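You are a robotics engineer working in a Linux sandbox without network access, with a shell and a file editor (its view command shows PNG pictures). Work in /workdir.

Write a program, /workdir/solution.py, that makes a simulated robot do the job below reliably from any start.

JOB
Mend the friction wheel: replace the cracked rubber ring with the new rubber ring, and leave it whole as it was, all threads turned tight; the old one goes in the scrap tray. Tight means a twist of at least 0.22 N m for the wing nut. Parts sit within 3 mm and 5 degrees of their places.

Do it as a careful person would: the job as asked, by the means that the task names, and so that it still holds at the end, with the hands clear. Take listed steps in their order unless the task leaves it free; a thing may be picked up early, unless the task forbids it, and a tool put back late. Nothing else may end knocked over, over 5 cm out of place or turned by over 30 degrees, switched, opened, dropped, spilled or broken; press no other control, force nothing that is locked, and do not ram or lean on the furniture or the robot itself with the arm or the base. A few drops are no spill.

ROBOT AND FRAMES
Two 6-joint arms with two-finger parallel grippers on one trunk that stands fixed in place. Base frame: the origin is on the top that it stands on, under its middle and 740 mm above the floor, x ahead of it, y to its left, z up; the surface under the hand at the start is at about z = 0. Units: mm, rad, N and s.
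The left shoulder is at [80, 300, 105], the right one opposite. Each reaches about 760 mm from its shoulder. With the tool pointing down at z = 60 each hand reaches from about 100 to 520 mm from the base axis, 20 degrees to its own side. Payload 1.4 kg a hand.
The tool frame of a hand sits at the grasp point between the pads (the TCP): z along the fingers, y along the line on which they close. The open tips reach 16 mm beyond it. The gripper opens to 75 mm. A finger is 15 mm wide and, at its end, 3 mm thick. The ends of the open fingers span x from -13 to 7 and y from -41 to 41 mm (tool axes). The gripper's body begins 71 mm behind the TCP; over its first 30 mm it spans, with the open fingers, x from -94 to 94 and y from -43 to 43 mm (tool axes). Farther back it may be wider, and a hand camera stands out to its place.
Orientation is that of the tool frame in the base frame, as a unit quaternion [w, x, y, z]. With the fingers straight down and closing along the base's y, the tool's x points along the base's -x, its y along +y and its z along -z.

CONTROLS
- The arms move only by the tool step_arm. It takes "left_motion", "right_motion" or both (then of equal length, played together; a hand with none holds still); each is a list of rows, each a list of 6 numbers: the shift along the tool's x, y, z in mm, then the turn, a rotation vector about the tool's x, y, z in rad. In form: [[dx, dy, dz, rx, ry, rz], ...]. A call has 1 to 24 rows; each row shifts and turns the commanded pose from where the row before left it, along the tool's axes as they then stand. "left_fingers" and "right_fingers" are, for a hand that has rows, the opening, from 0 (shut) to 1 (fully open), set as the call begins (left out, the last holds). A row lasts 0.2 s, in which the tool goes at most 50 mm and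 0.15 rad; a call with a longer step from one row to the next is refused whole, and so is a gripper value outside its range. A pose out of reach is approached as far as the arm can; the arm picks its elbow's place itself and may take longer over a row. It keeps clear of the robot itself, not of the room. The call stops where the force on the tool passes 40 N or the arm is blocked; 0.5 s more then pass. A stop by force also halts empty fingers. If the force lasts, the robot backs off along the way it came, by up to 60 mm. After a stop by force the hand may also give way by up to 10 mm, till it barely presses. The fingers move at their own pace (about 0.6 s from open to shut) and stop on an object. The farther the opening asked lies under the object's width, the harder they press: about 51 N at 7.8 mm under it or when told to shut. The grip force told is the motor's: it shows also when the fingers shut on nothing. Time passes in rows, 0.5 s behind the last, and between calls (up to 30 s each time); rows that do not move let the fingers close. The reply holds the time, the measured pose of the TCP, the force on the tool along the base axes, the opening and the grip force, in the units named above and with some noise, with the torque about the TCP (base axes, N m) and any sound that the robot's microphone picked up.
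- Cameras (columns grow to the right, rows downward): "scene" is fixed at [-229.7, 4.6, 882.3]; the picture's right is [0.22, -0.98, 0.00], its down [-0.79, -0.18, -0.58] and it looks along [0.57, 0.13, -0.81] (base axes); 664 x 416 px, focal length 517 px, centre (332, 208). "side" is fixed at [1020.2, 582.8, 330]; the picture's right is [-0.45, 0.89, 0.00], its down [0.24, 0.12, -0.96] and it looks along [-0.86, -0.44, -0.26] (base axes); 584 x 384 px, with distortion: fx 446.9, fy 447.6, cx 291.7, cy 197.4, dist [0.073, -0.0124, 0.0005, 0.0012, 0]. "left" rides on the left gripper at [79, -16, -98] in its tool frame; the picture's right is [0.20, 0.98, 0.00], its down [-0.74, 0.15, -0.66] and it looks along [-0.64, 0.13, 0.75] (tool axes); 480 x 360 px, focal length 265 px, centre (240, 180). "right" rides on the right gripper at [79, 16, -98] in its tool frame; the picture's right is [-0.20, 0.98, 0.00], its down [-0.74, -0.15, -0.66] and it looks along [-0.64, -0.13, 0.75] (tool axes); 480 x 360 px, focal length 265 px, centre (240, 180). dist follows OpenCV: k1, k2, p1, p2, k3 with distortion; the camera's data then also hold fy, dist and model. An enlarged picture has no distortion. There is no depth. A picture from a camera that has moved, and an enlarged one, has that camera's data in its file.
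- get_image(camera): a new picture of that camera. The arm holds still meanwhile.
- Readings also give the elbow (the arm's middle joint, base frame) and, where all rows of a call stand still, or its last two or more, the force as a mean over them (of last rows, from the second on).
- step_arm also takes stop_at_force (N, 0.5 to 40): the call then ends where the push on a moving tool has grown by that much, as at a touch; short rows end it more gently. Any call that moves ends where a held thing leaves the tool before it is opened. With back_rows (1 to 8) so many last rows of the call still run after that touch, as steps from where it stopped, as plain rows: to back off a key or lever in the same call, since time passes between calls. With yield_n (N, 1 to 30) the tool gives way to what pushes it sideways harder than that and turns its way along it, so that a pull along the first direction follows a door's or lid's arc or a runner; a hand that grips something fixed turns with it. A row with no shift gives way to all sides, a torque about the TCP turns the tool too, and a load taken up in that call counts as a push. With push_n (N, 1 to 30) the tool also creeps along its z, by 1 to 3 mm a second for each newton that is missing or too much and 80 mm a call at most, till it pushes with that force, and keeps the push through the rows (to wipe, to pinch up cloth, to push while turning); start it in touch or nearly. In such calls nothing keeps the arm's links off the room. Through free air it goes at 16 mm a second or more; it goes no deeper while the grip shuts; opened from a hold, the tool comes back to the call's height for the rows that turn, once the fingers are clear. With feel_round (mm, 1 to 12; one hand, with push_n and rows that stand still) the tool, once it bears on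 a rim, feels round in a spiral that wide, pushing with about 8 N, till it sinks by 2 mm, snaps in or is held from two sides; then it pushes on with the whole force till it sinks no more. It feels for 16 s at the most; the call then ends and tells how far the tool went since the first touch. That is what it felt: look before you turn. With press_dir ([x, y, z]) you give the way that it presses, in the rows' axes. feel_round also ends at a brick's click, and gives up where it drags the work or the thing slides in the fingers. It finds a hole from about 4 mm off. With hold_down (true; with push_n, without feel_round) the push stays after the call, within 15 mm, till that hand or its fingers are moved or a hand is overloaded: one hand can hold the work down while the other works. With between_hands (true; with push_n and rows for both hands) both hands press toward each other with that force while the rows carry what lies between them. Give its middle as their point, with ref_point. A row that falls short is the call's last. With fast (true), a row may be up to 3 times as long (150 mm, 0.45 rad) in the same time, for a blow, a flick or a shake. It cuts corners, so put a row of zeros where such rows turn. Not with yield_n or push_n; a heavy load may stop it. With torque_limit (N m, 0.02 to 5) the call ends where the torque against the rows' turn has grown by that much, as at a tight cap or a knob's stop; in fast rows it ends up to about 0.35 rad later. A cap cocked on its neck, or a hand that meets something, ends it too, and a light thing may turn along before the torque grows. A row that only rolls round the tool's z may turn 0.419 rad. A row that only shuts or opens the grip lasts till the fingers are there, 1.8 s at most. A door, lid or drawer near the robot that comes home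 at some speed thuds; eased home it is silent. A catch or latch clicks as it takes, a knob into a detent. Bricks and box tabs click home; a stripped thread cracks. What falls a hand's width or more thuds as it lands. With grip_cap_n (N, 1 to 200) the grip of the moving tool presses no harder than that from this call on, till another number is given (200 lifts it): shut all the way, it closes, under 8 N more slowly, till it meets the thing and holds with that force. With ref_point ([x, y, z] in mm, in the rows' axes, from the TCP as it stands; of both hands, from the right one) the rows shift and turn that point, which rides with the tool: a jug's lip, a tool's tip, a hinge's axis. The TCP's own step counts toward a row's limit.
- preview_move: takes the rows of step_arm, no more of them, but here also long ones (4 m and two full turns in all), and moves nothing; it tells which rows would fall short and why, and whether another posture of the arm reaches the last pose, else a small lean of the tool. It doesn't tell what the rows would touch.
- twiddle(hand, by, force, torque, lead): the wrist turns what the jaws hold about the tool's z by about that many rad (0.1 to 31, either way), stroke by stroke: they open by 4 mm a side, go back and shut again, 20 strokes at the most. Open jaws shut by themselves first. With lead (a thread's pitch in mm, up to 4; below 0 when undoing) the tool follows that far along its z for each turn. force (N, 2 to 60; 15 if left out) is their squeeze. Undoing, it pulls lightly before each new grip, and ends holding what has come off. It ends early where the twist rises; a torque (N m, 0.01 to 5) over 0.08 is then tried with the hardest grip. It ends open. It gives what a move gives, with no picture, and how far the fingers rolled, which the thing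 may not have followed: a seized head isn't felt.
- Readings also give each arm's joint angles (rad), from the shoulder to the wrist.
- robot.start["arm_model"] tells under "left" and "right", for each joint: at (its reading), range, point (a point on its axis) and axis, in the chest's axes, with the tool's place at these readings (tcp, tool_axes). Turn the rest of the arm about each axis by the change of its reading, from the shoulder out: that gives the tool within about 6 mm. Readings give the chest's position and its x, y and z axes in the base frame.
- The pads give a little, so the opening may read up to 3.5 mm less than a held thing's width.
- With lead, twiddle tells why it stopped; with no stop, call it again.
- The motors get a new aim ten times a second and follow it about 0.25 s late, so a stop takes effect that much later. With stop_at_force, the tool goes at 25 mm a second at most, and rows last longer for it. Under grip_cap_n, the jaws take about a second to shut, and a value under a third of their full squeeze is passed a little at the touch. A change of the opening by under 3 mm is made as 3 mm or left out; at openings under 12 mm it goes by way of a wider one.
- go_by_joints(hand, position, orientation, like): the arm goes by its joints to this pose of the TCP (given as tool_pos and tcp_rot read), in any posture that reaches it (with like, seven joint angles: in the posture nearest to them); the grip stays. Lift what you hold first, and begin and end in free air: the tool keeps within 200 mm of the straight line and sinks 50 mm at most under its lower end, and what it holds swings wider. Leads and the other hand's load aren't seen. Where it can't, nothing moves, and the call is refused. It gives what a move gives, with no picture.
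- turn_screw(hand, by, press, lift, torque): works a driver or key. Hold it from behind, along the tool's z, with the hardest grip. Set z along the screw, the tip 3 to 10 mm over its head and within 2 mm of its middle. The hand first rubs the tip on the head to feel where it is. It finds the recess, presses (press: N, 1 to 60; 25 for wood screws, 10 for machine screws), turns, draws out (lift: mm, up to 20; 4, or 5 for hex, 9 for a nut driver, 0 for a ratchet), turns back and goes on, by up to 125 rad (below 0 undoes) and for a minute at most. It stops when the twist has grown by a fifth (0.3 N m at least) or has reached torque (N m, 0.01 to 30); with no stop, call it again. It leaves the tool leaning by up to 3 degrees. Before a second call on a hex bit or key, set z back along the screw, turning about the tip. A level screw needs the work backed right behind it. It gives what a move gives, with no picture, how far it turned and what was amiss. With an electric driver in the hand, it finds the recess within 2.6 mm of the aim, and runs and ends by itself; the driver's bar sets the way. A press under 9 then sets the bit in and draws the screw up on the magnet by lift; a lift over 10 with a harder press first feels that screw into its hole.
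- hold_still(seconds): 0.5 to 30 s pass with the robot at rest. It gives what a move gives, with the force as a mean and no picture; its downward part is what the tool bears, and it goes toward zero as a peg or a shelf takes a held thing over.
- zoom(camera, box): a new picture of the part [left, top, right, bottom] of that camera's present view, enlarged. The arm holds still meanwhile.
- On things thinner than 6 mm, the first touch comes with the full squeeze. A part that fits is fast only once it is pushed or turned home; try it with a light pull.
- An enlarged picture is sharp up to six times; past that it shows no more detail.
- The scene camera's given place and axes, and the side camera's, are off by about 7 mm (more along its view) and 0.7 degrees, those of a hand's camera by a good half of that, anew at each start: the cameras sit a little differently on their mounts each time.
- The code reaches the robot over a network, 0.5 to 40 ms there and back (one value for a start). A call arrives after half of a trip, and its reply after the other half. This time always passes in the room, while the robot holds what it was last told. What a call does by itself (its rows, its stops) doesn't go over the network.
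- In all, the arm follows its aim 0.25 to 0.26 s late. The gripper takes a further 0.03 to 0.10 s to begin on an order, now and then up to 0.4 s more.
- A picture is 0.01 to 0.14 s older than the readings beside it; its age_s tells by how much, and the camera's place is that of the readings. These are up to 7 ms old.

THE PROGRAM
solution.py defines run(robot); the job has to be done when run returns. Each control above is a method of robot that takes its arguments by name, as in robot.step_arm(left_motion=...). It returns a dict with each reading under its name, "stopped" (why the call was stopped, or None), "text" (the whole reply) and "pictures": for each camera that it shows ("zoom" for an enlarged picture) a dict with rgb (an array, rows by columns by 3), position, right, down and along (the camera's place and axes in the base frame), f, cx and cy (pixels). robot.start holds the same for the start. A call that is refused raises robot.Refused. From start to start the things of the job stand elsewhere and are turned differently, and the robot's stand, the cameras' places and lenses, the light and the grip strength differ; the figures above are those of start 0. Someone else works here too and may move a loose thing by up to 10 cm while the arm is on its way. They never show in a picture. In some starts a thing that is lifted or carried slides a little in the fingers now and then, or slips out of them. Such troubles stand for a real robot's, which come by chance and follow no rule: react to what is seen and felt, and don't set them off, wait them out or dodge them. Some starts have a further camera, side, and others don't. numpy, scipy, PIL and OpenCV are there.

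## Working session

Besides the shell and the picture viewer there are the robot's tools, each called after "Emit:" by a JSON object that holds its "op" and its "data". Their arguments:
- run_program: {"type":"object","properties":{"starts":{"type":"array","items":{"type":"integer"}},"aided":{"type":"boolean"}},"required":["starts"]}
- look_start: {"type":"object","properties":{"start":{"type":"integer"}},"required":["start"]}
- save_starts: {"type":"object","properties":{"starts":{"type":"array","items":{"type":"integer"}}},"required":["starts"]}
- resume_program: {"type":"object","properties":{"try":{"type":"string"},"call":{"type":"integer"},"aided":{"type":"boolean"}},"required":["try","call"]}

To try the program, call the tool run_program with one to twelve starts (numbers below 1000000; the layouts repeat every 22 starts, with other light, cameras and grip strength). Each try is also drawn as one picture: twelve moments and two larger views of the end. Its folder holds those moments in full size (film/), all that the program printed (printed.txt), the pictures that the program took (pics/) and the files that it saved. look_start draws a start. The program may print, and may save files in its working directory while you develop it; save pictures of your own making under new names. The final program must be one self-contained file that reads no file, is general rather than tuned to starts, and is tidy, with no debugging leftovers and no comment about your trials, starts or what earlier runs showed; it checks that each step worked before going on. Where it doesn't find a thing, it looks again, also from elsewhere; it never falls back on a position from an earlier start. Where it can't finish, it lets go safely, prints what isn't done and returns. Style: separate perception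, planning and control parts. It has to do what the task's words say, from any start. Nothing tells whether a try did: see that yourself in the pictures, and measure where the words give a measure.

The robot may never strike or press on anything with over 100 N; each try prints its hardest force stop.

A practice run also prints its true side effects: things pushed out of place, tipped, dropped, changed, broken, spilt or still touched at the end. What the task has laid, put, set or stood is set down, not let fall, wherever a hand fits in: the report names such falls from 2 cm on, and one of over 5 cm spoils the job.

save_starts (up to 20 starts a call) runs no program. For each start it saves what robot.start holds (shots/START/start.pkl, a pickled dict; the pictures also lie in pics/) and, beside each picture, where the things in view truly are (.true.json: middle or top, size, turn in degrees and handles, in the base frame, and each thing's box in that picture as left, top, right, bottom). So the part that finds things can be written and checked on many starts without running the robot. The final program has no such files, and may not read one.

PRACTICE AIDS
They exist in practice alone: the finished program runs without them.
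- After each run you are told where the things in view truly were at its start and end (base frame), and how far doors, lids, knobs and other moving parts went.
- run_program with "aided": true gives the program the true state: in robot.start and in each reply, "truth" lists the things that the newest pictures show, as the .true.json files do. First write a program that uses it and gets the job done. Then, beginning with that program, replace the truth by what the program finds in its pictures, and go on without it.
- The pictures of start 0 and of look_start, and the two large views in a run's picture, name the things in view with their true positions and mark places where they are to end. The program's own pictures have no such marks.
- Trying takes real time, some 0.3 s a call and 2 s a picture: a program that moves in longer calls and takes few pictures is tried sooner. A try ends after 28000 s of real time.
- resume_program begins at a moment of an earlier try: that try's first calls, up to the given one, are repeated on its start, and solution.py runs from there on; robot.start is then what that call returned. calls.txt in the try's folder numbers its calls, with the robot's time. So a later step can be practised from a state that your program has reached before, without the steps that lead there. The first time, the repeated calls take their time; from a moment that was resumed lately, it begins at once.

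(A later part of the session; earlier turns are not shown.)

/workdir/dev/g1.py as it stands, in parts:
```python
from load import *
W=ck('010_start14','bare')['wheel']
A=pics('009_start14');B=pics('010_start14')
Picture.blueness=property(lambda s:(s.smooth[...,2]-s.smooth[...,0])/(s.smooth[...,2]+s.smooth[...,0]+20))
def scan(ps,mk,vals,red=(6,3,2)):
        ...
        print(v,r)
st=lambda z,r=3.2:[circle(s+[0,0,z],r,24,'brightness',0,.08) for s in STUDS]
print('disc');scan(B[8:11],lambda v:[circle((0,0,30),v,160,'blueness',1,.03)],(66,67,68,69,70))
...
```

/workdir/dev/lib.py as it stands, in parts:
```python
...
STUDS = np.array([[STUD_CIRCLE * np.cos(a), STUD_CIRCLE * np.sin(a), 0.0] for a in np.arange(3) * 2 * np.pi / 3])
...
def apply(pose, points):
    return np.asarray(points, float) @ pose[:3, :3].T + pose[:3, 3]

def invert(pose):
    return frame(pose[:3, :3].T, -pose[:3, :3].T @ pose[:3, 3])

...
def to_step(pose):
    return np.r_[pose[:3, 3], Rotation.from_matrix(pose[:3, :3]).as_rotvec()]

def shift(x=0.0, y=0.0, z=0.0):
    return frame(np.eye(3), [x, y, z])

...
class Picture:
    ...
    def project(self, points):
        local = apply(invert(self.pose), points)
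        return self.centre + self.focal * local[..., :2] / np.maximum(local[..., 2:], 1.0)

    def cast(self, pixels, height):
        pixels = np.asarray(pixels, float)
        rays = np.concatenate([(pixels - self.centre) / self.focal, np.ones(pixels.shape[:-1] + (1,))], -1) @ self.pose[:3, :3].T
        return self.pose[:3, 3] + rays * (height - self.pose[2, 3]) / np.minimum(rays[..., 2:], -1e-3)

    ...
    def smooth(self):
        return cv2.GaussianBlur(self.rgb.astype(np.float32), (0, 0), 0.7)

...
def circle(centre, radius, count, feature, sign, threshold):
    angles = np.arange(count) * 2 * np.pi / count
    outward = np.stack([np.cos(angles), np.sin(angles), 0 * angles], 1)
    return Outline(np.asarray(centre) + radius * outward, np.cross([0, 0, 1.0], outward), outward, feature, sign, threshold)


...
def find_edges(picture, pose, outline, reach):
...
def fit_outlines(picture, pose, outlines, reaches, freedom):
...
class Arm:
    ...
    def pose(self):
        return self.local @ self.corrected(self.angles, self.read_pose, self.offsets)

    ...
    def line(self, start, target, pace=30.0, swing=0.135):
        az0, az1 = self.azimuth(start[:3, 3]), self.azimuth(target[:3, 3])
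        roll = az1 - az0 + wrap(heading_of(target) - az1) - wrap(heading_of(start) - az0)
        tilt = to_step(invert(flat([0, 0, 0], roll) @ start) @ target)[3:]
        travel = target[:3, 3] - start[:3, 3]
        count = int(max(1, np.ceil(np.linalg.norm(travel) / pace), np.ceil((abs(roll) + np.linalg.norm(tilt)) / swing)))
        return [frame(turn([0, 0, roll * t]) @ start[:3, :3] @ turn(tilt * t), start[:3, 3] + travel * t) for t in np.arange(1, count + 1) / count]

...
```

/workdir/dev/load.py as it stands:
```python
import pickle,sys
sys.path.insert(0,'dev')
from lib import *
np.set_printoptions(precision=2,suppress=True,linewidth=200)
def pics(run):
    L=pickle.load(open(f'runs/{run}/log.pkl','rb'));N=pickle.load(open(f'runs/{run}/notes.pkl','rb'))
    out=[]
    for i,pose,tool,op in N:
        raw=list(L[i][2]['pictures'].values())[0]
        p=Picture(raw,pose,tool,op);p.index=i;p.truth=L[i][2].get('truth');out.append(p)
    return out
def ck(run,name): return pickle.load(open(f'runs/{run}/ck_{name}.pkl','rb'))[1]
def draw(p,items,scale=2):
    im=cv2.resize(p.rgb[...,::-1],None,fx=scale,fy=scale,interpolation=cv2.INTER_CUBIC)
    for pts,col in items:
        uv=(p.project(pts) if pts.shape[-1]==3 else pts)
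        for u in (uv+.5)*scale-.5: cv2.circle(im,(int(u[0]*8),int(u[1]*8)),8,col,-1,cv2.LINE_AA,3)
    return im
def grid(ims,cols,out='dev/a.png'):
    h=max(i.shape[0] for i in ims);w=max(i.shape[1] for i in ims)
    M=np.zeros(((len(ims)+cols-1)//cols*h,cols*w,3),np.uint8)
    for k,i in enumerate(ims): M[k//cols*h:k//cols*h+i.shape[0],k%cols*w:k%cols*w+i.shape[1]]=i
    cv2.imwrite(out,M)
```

View /workdir/dev/a.png

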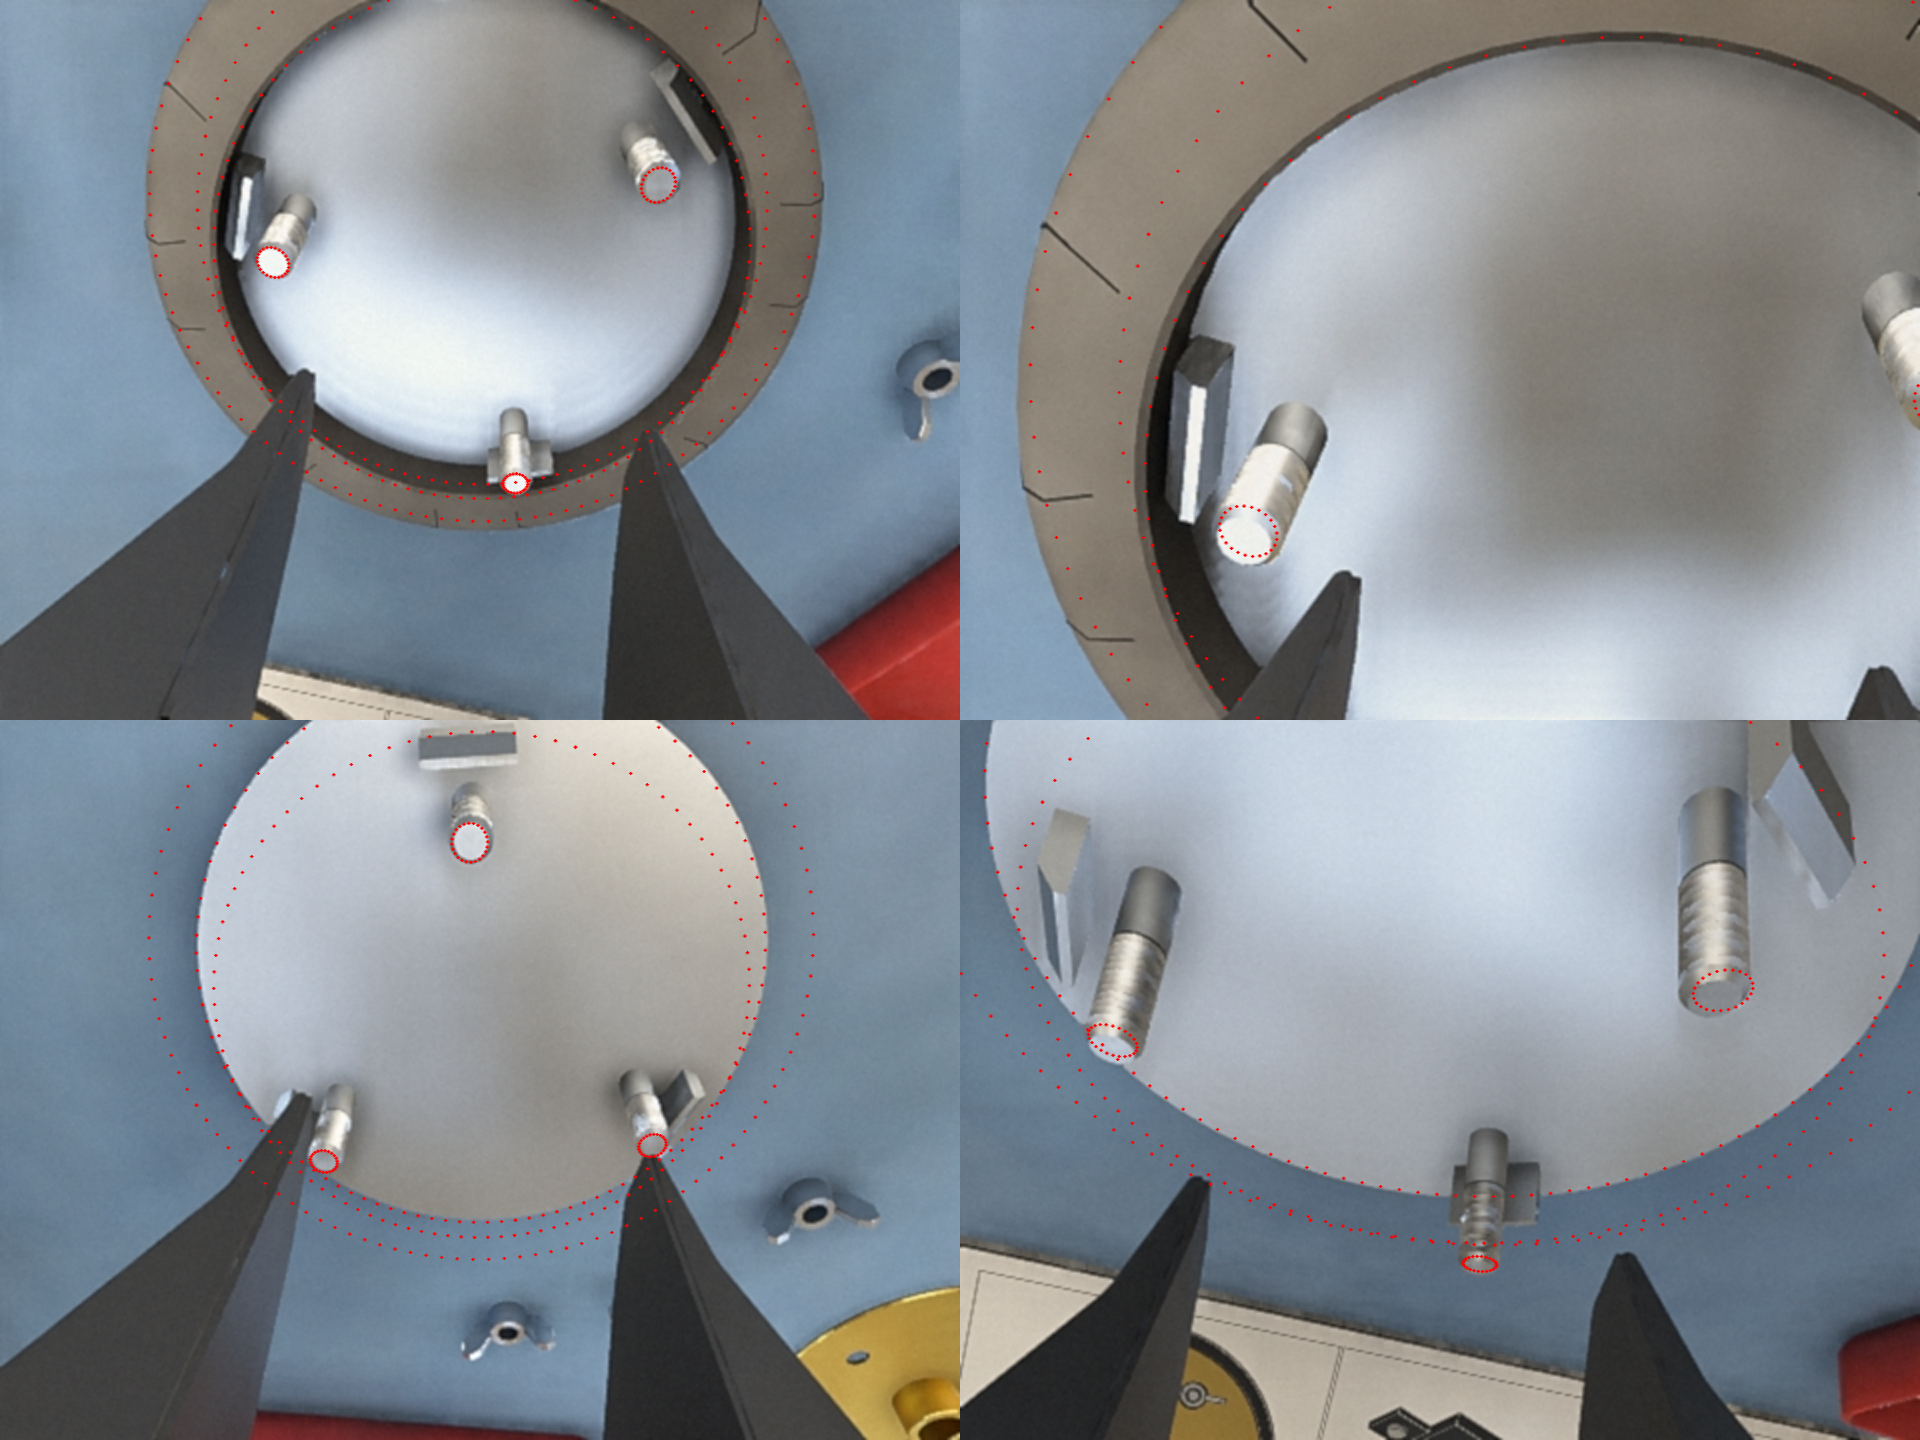

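```bash
cd /workdir; cat > dev/g2.py <<'EOF'
from load import *
from scipy.optimize import least_squares
W=ck('010_start14','bare')['wheel']
A=pics('009_start14');B=pics('010_start14')
Picture.blueness=property(lambda s:(s.smooth[...,2]-s.smooth[...,0])/(s.smooth[...,2]+s.smooth[...,0]+20))
def contour(eye,profile,count,outer,feature,sign,thr,centre=(0,0,0)):
    o=circle((0,0,0),1,count,feature,sign,thr);eye=np.array(eye)-centre
    ang=np.arctan2(profile[:,0]-(o.outward@eye)[:,None],eye[2]-profile[:,1])
    r,z=profile[ang.argmax(1) if outer else ang.argmin(1)].T
    return o._replace(points=o.outward*r[:,None]+np.outer(z,[0,0,1])+centre)
st=lambda z,r=3.0:[circle(s+[0,0,z],r,24,'brightness',0,.08) for s in STUDS]
# stud top z and disc
for z in (57.5,58,58.5,59,59.5):
  for r in (2.8,3.1):
    res=[]
    for p in B[8:11]+[B[12]]:
        f=fit_outlines(p,W,[circle((0,0,30),68,160,'blueness',1,.03)]+st(z,r),(5,3,2),[3,3,3,.01,.01,.01]);e=p.debug[1]
        res.append((int(f.support[1:].sum()),round(float(np.mean(np.minimum(e**2,1))),3),to_step(invert(W)@f.pose)[:3].round(1).tolist()))
    print(z,r,res)
# ring profile: slope vs support value
import matplotlib;matplotlib.use('Agg');import matplotlib.pyplot as plt
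fig,ax=plt.subplots(figsize=(10,8))
for p,P in [(A[k],None) for k in (9,10,11,12,13)]+[(B[2],None),(B[3],None)]:
    P=fit_outlines(p,W,st(58.5),(4,2),[2,2,1,.003,.003,.003]).pose@shift(z=30)
    eye=apply(invert(P),p.pose[:3,3])
    prof=np.array([(58,1.5),(59.5,0),(71,0),(76,5),(76,11),(71,16),(59.5,16),(58,14.5)])
    for outer in (1,0):
        o=contour(eye,prof,120,outer,'blueness' if outer else 'brightness',1 if outer else -1,.04 if outer else .2)
        vis,found,edges,_=find_edges(p,P,o,6)
        for k in np.where(found)[0]:
            ray=apply(invert(P),p.cast(edges[k],38))-eye;u=o.outward[k];t=o.along[k]
            n=np.cross(ray,t);pts=[]
            for z in (-3,19):
                q=eye+ray*(z-eye[2])/ray[2];pts.append((q@u,z))
            ax.plot(*np.array(pts).T,lw=.2,c='b')
ax.plot(*np.r_[prof,prof[:1]].T,'r');ax.set_xlim(52,82);ax.set_ylim(-3,19);ax.set_aspect(1);ax.grid();plt.savefig('dev/b.png')
EOF
python3 dev/g2.py
```

```text
57.5 2.8 [(46, 0.134, [0.1, 0.2, 1.3]), (30, 0.171, [-0.1, 1.1, 0.4]), (50, 0.134, [0.4, -1.2, 2.1]), (15, 0.215, [-0.5, -0.1, -0.1])]
57.5 3.1 [(53, 0.166, [0.2, 0.3, 1.5]), (38, 0.118, [-0.1, 1.1, 0.4]), (54, 0.143, [0.4, -1.2, 2.1]), (20, 0.206, [-0.7, -0.2, -0.1])]
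58 2.8 [(52, 0.126, [0.1, 0.2, 1.2]), (42, 0.159, [-0.1, 1.1, 0.4]), (54, 0.122, [0.4, -1.2, 2.0]), (33, 0.196, [-1.3, -0.6, 0.1])]
58 3.1 [(54, 0.118, [0.1, 0.2, 1.4]), (43, 0.089, [-0.1, 1.1, 0.4]), (60, 0.098, [0.3, -1.2, 2.0]), (13, 0.191, [-1.1, -0.6, 0.1])]
58.5 2.8 [(54, 0.117, [0.1, 0.2, 1.1]), (44, 0.113, [-0.1, 1.1, 0.4]), (60, 0.127, [0.3, -1.2, 1.9]), (49, 0.175, [-1.2, -0.6, 0.1])]
58.5 3.1 [(52, 0.107, [0.1, 0.2, 1.2]), (45, 0.058, [-0.1, 1.1, 0.3]), (58, 0.085, [0.3, -1.2, 1.9]), (49, 0.123, [-1.2, -0.6, 0.1])]
59 2.8 [(47, 0.146, [0.1, 0.1, 1.0]), (43, 0.106, [-0.1, 1.0, 0.3]), (57, 0.156, [0.3, -1.2, 1.8]), (47, 0.147, [-1.1, -0.5, -0.0])]
59 3.1 [(51, 0.133, [0.1, 0.2, 1.1]), (43, 0.045, [-0.1, 1.0, 0.2]), (57, 0.114, [0.3, -1.2, 1.7]), (49, 0.119, [-1.0, -0.5, -0.0])]
59.5 2.8 [(40, 0.166, [0.1, 0.1, 0.9]), (43, 0.106, [-0.1, 1.0, 0.1]), (44, 0.189, [0.3, -1.2, 1.7]), (31, 0.214, [-0.9, -0.4, -0.1])]
59.5 3.1 [(46, 0.168, [0.1, 0.2, 1.0]), (44, 0.07, [-0.1, 1.0, 0.1]), (52, 0.157, [0.2, -1.2, 1.6]), (31, 0.243, [-0.9, -0.4, -0.1])]Traceback (most recent call last):
  File "/workdir/dev/g2.py", line 21, in <module>
    import matplotlib;matplotlib.use('Agg');import matplotlib.pyplot as plt
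    ^^^^^^^^^^^^^^^^^
ModuleNotFoundError: No module named 'matplotlib'
```

```bash
cd /workdir; cat > dev/col.py <<'EOF'
from load import *
import json,glob
for s in range(0,40,1):
    S=pickle.load(open(f'shots/{s}/start.pkl','rb'))
    T={t['name']:t for c in glob.glob(f'shots/{s}/pics/*.true.json') for t in json.load(open(c))['things']}
    row=f'{s:2d}'
    for cam in ('scene','left','right'):
        p=Picture(S['pictures'][cam]);sm=p.smooth
        bl=(sm[...,2]-sm[...,0])/(sm[...,2]+sm[...,0]+20)
        m=(bl>0.08)&(sm[...,2]>70)&(sm[...,1]>sm[...,0])
        c=np.median(sm[m],0);row+=f' | {cam[0]} {m.mean():.2f} {c.round().astype(int)} bl {np.percentile(bl[m],[5,50,95]).round(2)}'
        if cam=='scene':
            r=np.array(T['new rubber ring']['centre']);uv=p.project(circle(r+[0,0,4],66,40,0,0,0).points).round().astype(int)
            uv=uv[(uv>=0).all(1)&(uv[:,0]<sm.shape[1])&(uv[:,1]<sm.shape[0])]
            if len(uv): v=sm[uv[:,1],uv[:,0]];row+=f' ring {v[np.argsort(v.sum(1))[len(v)//4]].round().astype(int)}'
    print(row)
EOF
python3 dev/col.py
```

```text
 0 | s 0.34 [ 94 118 139] bl [0.09 0.18 0.2 ] ring [32 34 35] | l 0.39 [121 148 177] bl [0.16 0.18 0.19] | r 0.43 [120 151 177] bl [0.16 0.18 0.19]
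 1 | s 0.29 [ 91 103 125] bl [0.12 0.14 0.16] ring [43 39 39] | l 0.33 [ 85 101 124] bl [0.15 0.17 0.18] | r 0.46 [ 88 109 135] bl [0.16 0.19 0.2 ]
 2 | s 0.31 [ 86 102 114] bl [0.11 0.12 0.14] ring [16 16 16] | l 0.47 [112 133 149] bl [0.11 0.13 0.14] | r 0.45 [112 133 150] bl [0.12 0.13 0.14]
 3 | s 0.31 [ 95 108 123] bl [0.1  0.12 0.13] ring [44 40 38] | l 0.47 [102 125 144] bl [0.14 0.16 0.17] | r 0.43 [115 138 157] bl [0.13 0.14 0.16]
 4 | s 0.22 [ 86 111 130] bl [0.14 0.19 0.2 ] ring [41 47 54] | l 0.51 [114 138 154] bl [0.11 0.13 0.15] | r 0.42 [104 124 142] bl [0.13 0.14 0.15]
 5 | s 0.36 [112 138 164] bl [0.08 0.17 0.18] ring [31 31 34] | l 0.41 [137 165 210] bl [0.18 0.2  0.21] | r 0.52 [109 138 168] bl [0.19 0.2  0.21]
 6 | s 0.24 [111 140 169] bl [0.11 0.19 0.2 ] ring [49 59 70] | l 0.47 [112 131 148] bl [0.12 0.13 0.14] | r 0.50 [129 154 177] bl [0.14 0.15 0.16]
 7 | s 0.32 [116 137 167] bl [0.09 0.17 0.18] ring [48 47 52] | l 0.48 [137 161 192] bl [0.14 0.16 0.17] | r 0.48 [131 162 193] bl [0.17 0.18 0.19]
 8 | s 0.30 [ 96 120 145] bl [0.1  0.19 0.21] ring [48 51 51] | l 0.46 [143 175 202] bl [0.15 0.17 0.19] | r 0.54 [112 140 162] bl [0.16 0.17 0.18]
 9 | s 0.25 [ 99 120 144] bl [0.13 0.17 0.18] ring [46 46 51] | l 0.44 [127 154 178] bl [0.14 0.16 0.17] | r 0.51 [108 134 151] bl [0.14 0.15 0.17]
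10 | s 0.27 [ 87 107 125] bl [0.11 0.16 0.18] ring [42 49 55] | l 0.36 [ 87 103 119] bl [0.11 0.13 0.16] | r 0.52 [103 122 139] bl [0.12 0.14 0.15]
11 | s 0.29 [108 132 156] bl [0.13 0.16 0.19] ring [34 35 36] | l 0.50 [143 169 197] bl [0.13 0.15 0.16] | r 0.48 [115 135 155] bl [0.12 0.14 0.15]
12 | s 0.81 [108 145 174] bl [0.09 0.13 0.31] ring [34 47 58] | l 0.42 [ 96 124 155] bl [0.2  0.22 0.23] | r 0.52 [117 144 170] bl [0.16 0.17 0.18]
13 | s 0.23 [108 128 147] bl [0.11 0.14 0.15] ring [46 44 43] | l 0.51 [148 172 198] bl [0.13 0.14 0.16] | r 0.48 [137 160 181] bl [0.12 0.13 0.15]
14 | s 0.35 [113 129 144] bl [0.09 0.11 0.12] ring [47 45 45] | l 0.60 [144 170 192] bl [0.11 0.14 0.15] | r 0.42 [108 128 146] bl [0.12 0.14 0.15]
15 | s 0.42 [ 92 118 146] bl [0.11 0.2  0.22] ring [26 28 31] | l 0.55 [133 160 187] bl [0.14 0.16 0.17] | r 0.46 [119 145 169] bl [0.15 0.16 0.17]
16 | s 0.38 [ 98 116 139] bl [0.14 0.16 0.17] ring [38 37 39] | l 0.51 [116 146 179] bl [0.18 0.2  0.21] | r 0.50 [110 125 143] bl [0.1  0.12 0.13]
17 | s 0.34 [107 126 147] bl [0.12 0.14 0.16] ring [43 40 40] | l 0.45 [150 169 195] bl [0.1  0.12 0.14] | r 0.47 [103 123 143] bl [0.14 0.15 0.16]
18 | s 0.29 [115 141 162] bl [0.13 0.16 0.17] ring [36 44 51] | l 0.56 [155 186 217] bl [0.15 0.16 0.17] | r 0.54 [126 162 198] bl [0.19 0.21 0.22]
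19 | s 0.51 [101 122 148] bl [0.08 0.17 0.19] ring [31 30 34] | l 0.51 [115 137 164] bl [0.15 0.17 0.18] | r 0.48 [102 126 155] bl [0.18 0.19 0.2 ]
20 | s 0.31 [110 129 145] bl [0.1  0.12 0.14] ring [29 31 33] | l 0.50 [135 160 179] bl [0.11 0.13 0.15] | r 0.45 [101 116 127] bl [0.09 0.1  0.11]
21 | s 0.38 [112 137 161] bl [0.12 0.16 0.18] ring [37 39 42] | l 0.42 [118 141 164] bl [0.12 0.15 0.17] | r 0.65 [144 176 207] bl [0.13 0.16 0.18]
22 | s 0.30 [ 89 108 130] bl [0.13 0.17 0.18] ring [31 30 30] | l 0.42 [117 141 167] bl [0.14 0.17 0.18] | r 0.42 [ 97 124 150] bl [0.18 0.2  0.21]
23 | s 0.28 [ 93 114 142] bl [0.12 0.18 0.21] ring [ 88 101 122] | l 0.31 [ 99 122 150] bl [0.17 0.18 0.2 ] | r 0.45 [ 93 117 143] bl [0.16 0.19 0.2 ]
24 | s 0.29 [120 138 157] bl [0.1  0.12 0.13] ring [42 39 38] | l 0.48 [142 159 183] bl [0.1  0.12 0.13] | r 0.43 [150 169 183] bl [0.08 0.09 0.1 ]
25 | s 0.24 [ 88 106 128] bl [0.13 0.16 0.18] ring [52 62 72] | l 0.47 [117 140 164] bl [0.14 0.16 0.17] | r 0.45 [118 143 163] bl [0.13 0.15 0.16]
26 | s 0.22 [117 141 161] bl [0.12 0.14 0.16] ring [30 33 33] | l 0.52 [115 140 162] bl [0.14 0.16 0.18] | r 0.43 [ 96 112 126] bl [0.11 0.12 0.14]
27 | s 0.37 [113 140 170] bl [0.12 0.19 0.2 ] ring [47 47 49] | l 0.61 [115 155 198] bl [0.09 0.25 0.26] | r 0.51 [150 178 213] bl [0.15 0.16 0.17]
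28 | s 0.29 [113 131 149] bl [0.11 0.13 0.14] ring [50 50 54] | l 0.49 [129 152 173] bl [0.13 0.14 0.15] | r 0.50 [129 146 161] bl [0.09 0.1  0.11]
29 | s 0.30 [ 89 103 123] bl [0.13 0.15 0.16] ring [33 37 45] | l 0.47 [111 133 158] bl [0.15 0.16 0.17] | r 0.47 [100 122 148] bl [0.16 0.18 0.19]
30 | s 0.36 [120 147 179] bl [0.11 0.18 0.19] ring [34 37 42] | l 0.46 [135 166 198] bl [0.16 0.18 0.19] | r 0.54 [131 157 187] bl [0.15 0.17 0.18]
31 | s 0.20 [ 99 120 140] bl [0.13 0.16 0.17] ring [35 37 38] | l 0.48 [136 164 189] bl [0.13 0.15 0.17] | r 0.51 [108 129 147] bl [0.13 0.14 0.15]
32 | s 0.05 [ 97 104 117] bl [0.08 0.08 0.09] ring [48 39 35] | l 0.36 [131 152 175] bl [0.12 0.13 0.15] | r 0.53 [115 130 147] bl [0.1  0.12 0.13]
33 | s 0.32 [ 88 111 138] bl [0.15 0.2  0.22] ring [33 34 36] | l 0.50 [ 76 102 131] bl [0.22 0.24 0.26] | r 0.49 [ 89 106 131] bl [0.16 0.17 0.18]
34 | s 0.28 [108 128 153] bl [0.12 0.16 0.17] ring [48 45 46] | l 0.41 [182 213 252] bl [0.13 0.15 0.17] | r 0.50 [128 150 178] bl [0.14 0.15 0.16]
35 | s 0.33 [ 88 113 140] bl [0.12 0.21 0.22] ring [25 26 28] | l 0.46 [129 152 176] bl [0.13 0.15 0.16] | r 0.49 [115 138 160] bl [0.14 0.15 0.16]
36 | s 0.32 [ 89 110 130] bl [0.09 0.17 0.19] ring [20 23 27] | l 0.61 [120 147 169] bl [0.14 0.16 0.17] | r 0.42 [111 130 147] bl [0.11 0.13 0.14]
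37 | s 0.32 [ 94 116 135] bl [0.13 0.16 0.17] ring [33 39 45] | l 0.55 [125 147 168] bl [0.12 0.14 0.15] | r 0.48 [111 138 159] bl [0.15 0.16 0.18]
38 | s 0.31 [ 93 116 140] bl [0.12 0.18 0.19] ring [42 41 42] | l 0.47 [113 145 181] bl [0.2  0.21 0.23] | r 0.49 [124 152 177] bl [0.15 0.16 0.17]
39 | s 0.42 [129 156 186] bl [0.15 0.17 0.18] ring [47 54 64] | l 0.46 [112 133 159] bl [0.14 0.16 0.18] | r 0.47 [142 172 205] bl [0.16 0.17 0.18]
```

```bash
cd /workdir; python3 - <<'EOF'
s=open('dev/g2.py').read()
a=s.index("# stud top z");b=s.index("# ring profile")
s=s[:a]+s[b:]
s=s.replace("import matplotlib;matplotlib.use('Agg');import matplotlib.pyplot as plt\nfig,ax=plt.subplots(figsize=(10,8))","IM=np.full((880,1200,3),255,np.uint8);X=lambda p:(int((p[0]-52)*40),int((19-p[1])*40))")
s=s.replace("ax.plot(*np.array(pts).T,lw=.2,c='b')","cv2.line(IM,X(pts[0]),X(pts[1]),(255,120,0),1,cv2.LINE_AA)")
s=s[:s.index("ax.plot(*np.r_")]+"""
cv2.polylines(IM,[np.array([X(p) for p in prof])],True,(0,0,255),2)
for r in range(52,82,2): cv2.putText(IM,str(r),X((r,-2.5)),0,.5,(0,0,0))
cv2.imwrite('dev/b.png',IM)
for p in A+B:
    sm=p.smooth;bl=p.blueness;m=(bl>0.08)&(sm[...,2]>70)&(sm[...,1]>sm[...,0]);print(m.mean().round(2),np.median(sm[m],0).round(),np.percentile(bl[m],[10,50,90]))
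"""
open('dev/g2.py','w').write(s)
EOF
python3 dev/g2.py
```

```text
0.51 [135. 159. 179.] [0.12 0.14 0.15]
0.39 [117. 141. 162.] [0.13 0.15 0.16]
0.37 [119. 141. 160.] [0.11 0.14 0.15]
0.37 [130. 154. 174.] [0.11 0.14 0.15]
0.36 [128. 151. 171.] [0.11 0.14 0.15]
0.34 [130. 153. 173.] [0.11 0.14 0.15]
0.36 [140. 164. 183.] [0.12 0.13 0.15]
0.39 [139. 162. 182.] [0.12 0.13 0.15]
0.42 [139. 163. 182.] [0.12 0.13 0.15]
0.39 [118. 142. 162.] [0.13 0.14 0.16]
0.41 [129. 152. 172.] [0.11 0.14 0.16]
0.38 [131. 152. 171.] [0.09 0.14 0.16]
0.35 [127. 150. 171.] [0.12 0.14 0.15]
0.1 [131. 154. 175.] [0.13 0.14 0.15]
0.39 [100. 121. 138.] [0.13 0.15 0.16]
0.53 [155. 183. 207.] [0.12 0.13 0.15]
0.26 [107. 129. 147.] [0.11 0.15 0.16]
0.25 [124. 148. 169.] [0.11 0.14 0.16]
0.27 [113. 135. 154.] [0.12 0.15 0.16]
0.2 [134. 156. 175.] [0.1  0.13 0.14]
0.22 [137. 158. 176.] [0.1  0.12 0.13]
0.25 [128. 149. 168.] [0.11 0.13 0.14]
0.5 [106. 127. 146.] [0.13 0.15 0.16]
0.49 [114. 136. 154.] [0.11 0.14 0.16]
0.49 [116. 138. 157.] [0.1  0.14 0.16]
0.29 [102. 123. 141.] [0.12 0.15 0.16]
0.29 [ 92. 110. 129.] [0.13 0.15 0.16]
0.51 [130. 154. 174.] [0.11 0.13 0.15]
0.54 [132. 155. 174.] [0.11 0.14 0.15]
```

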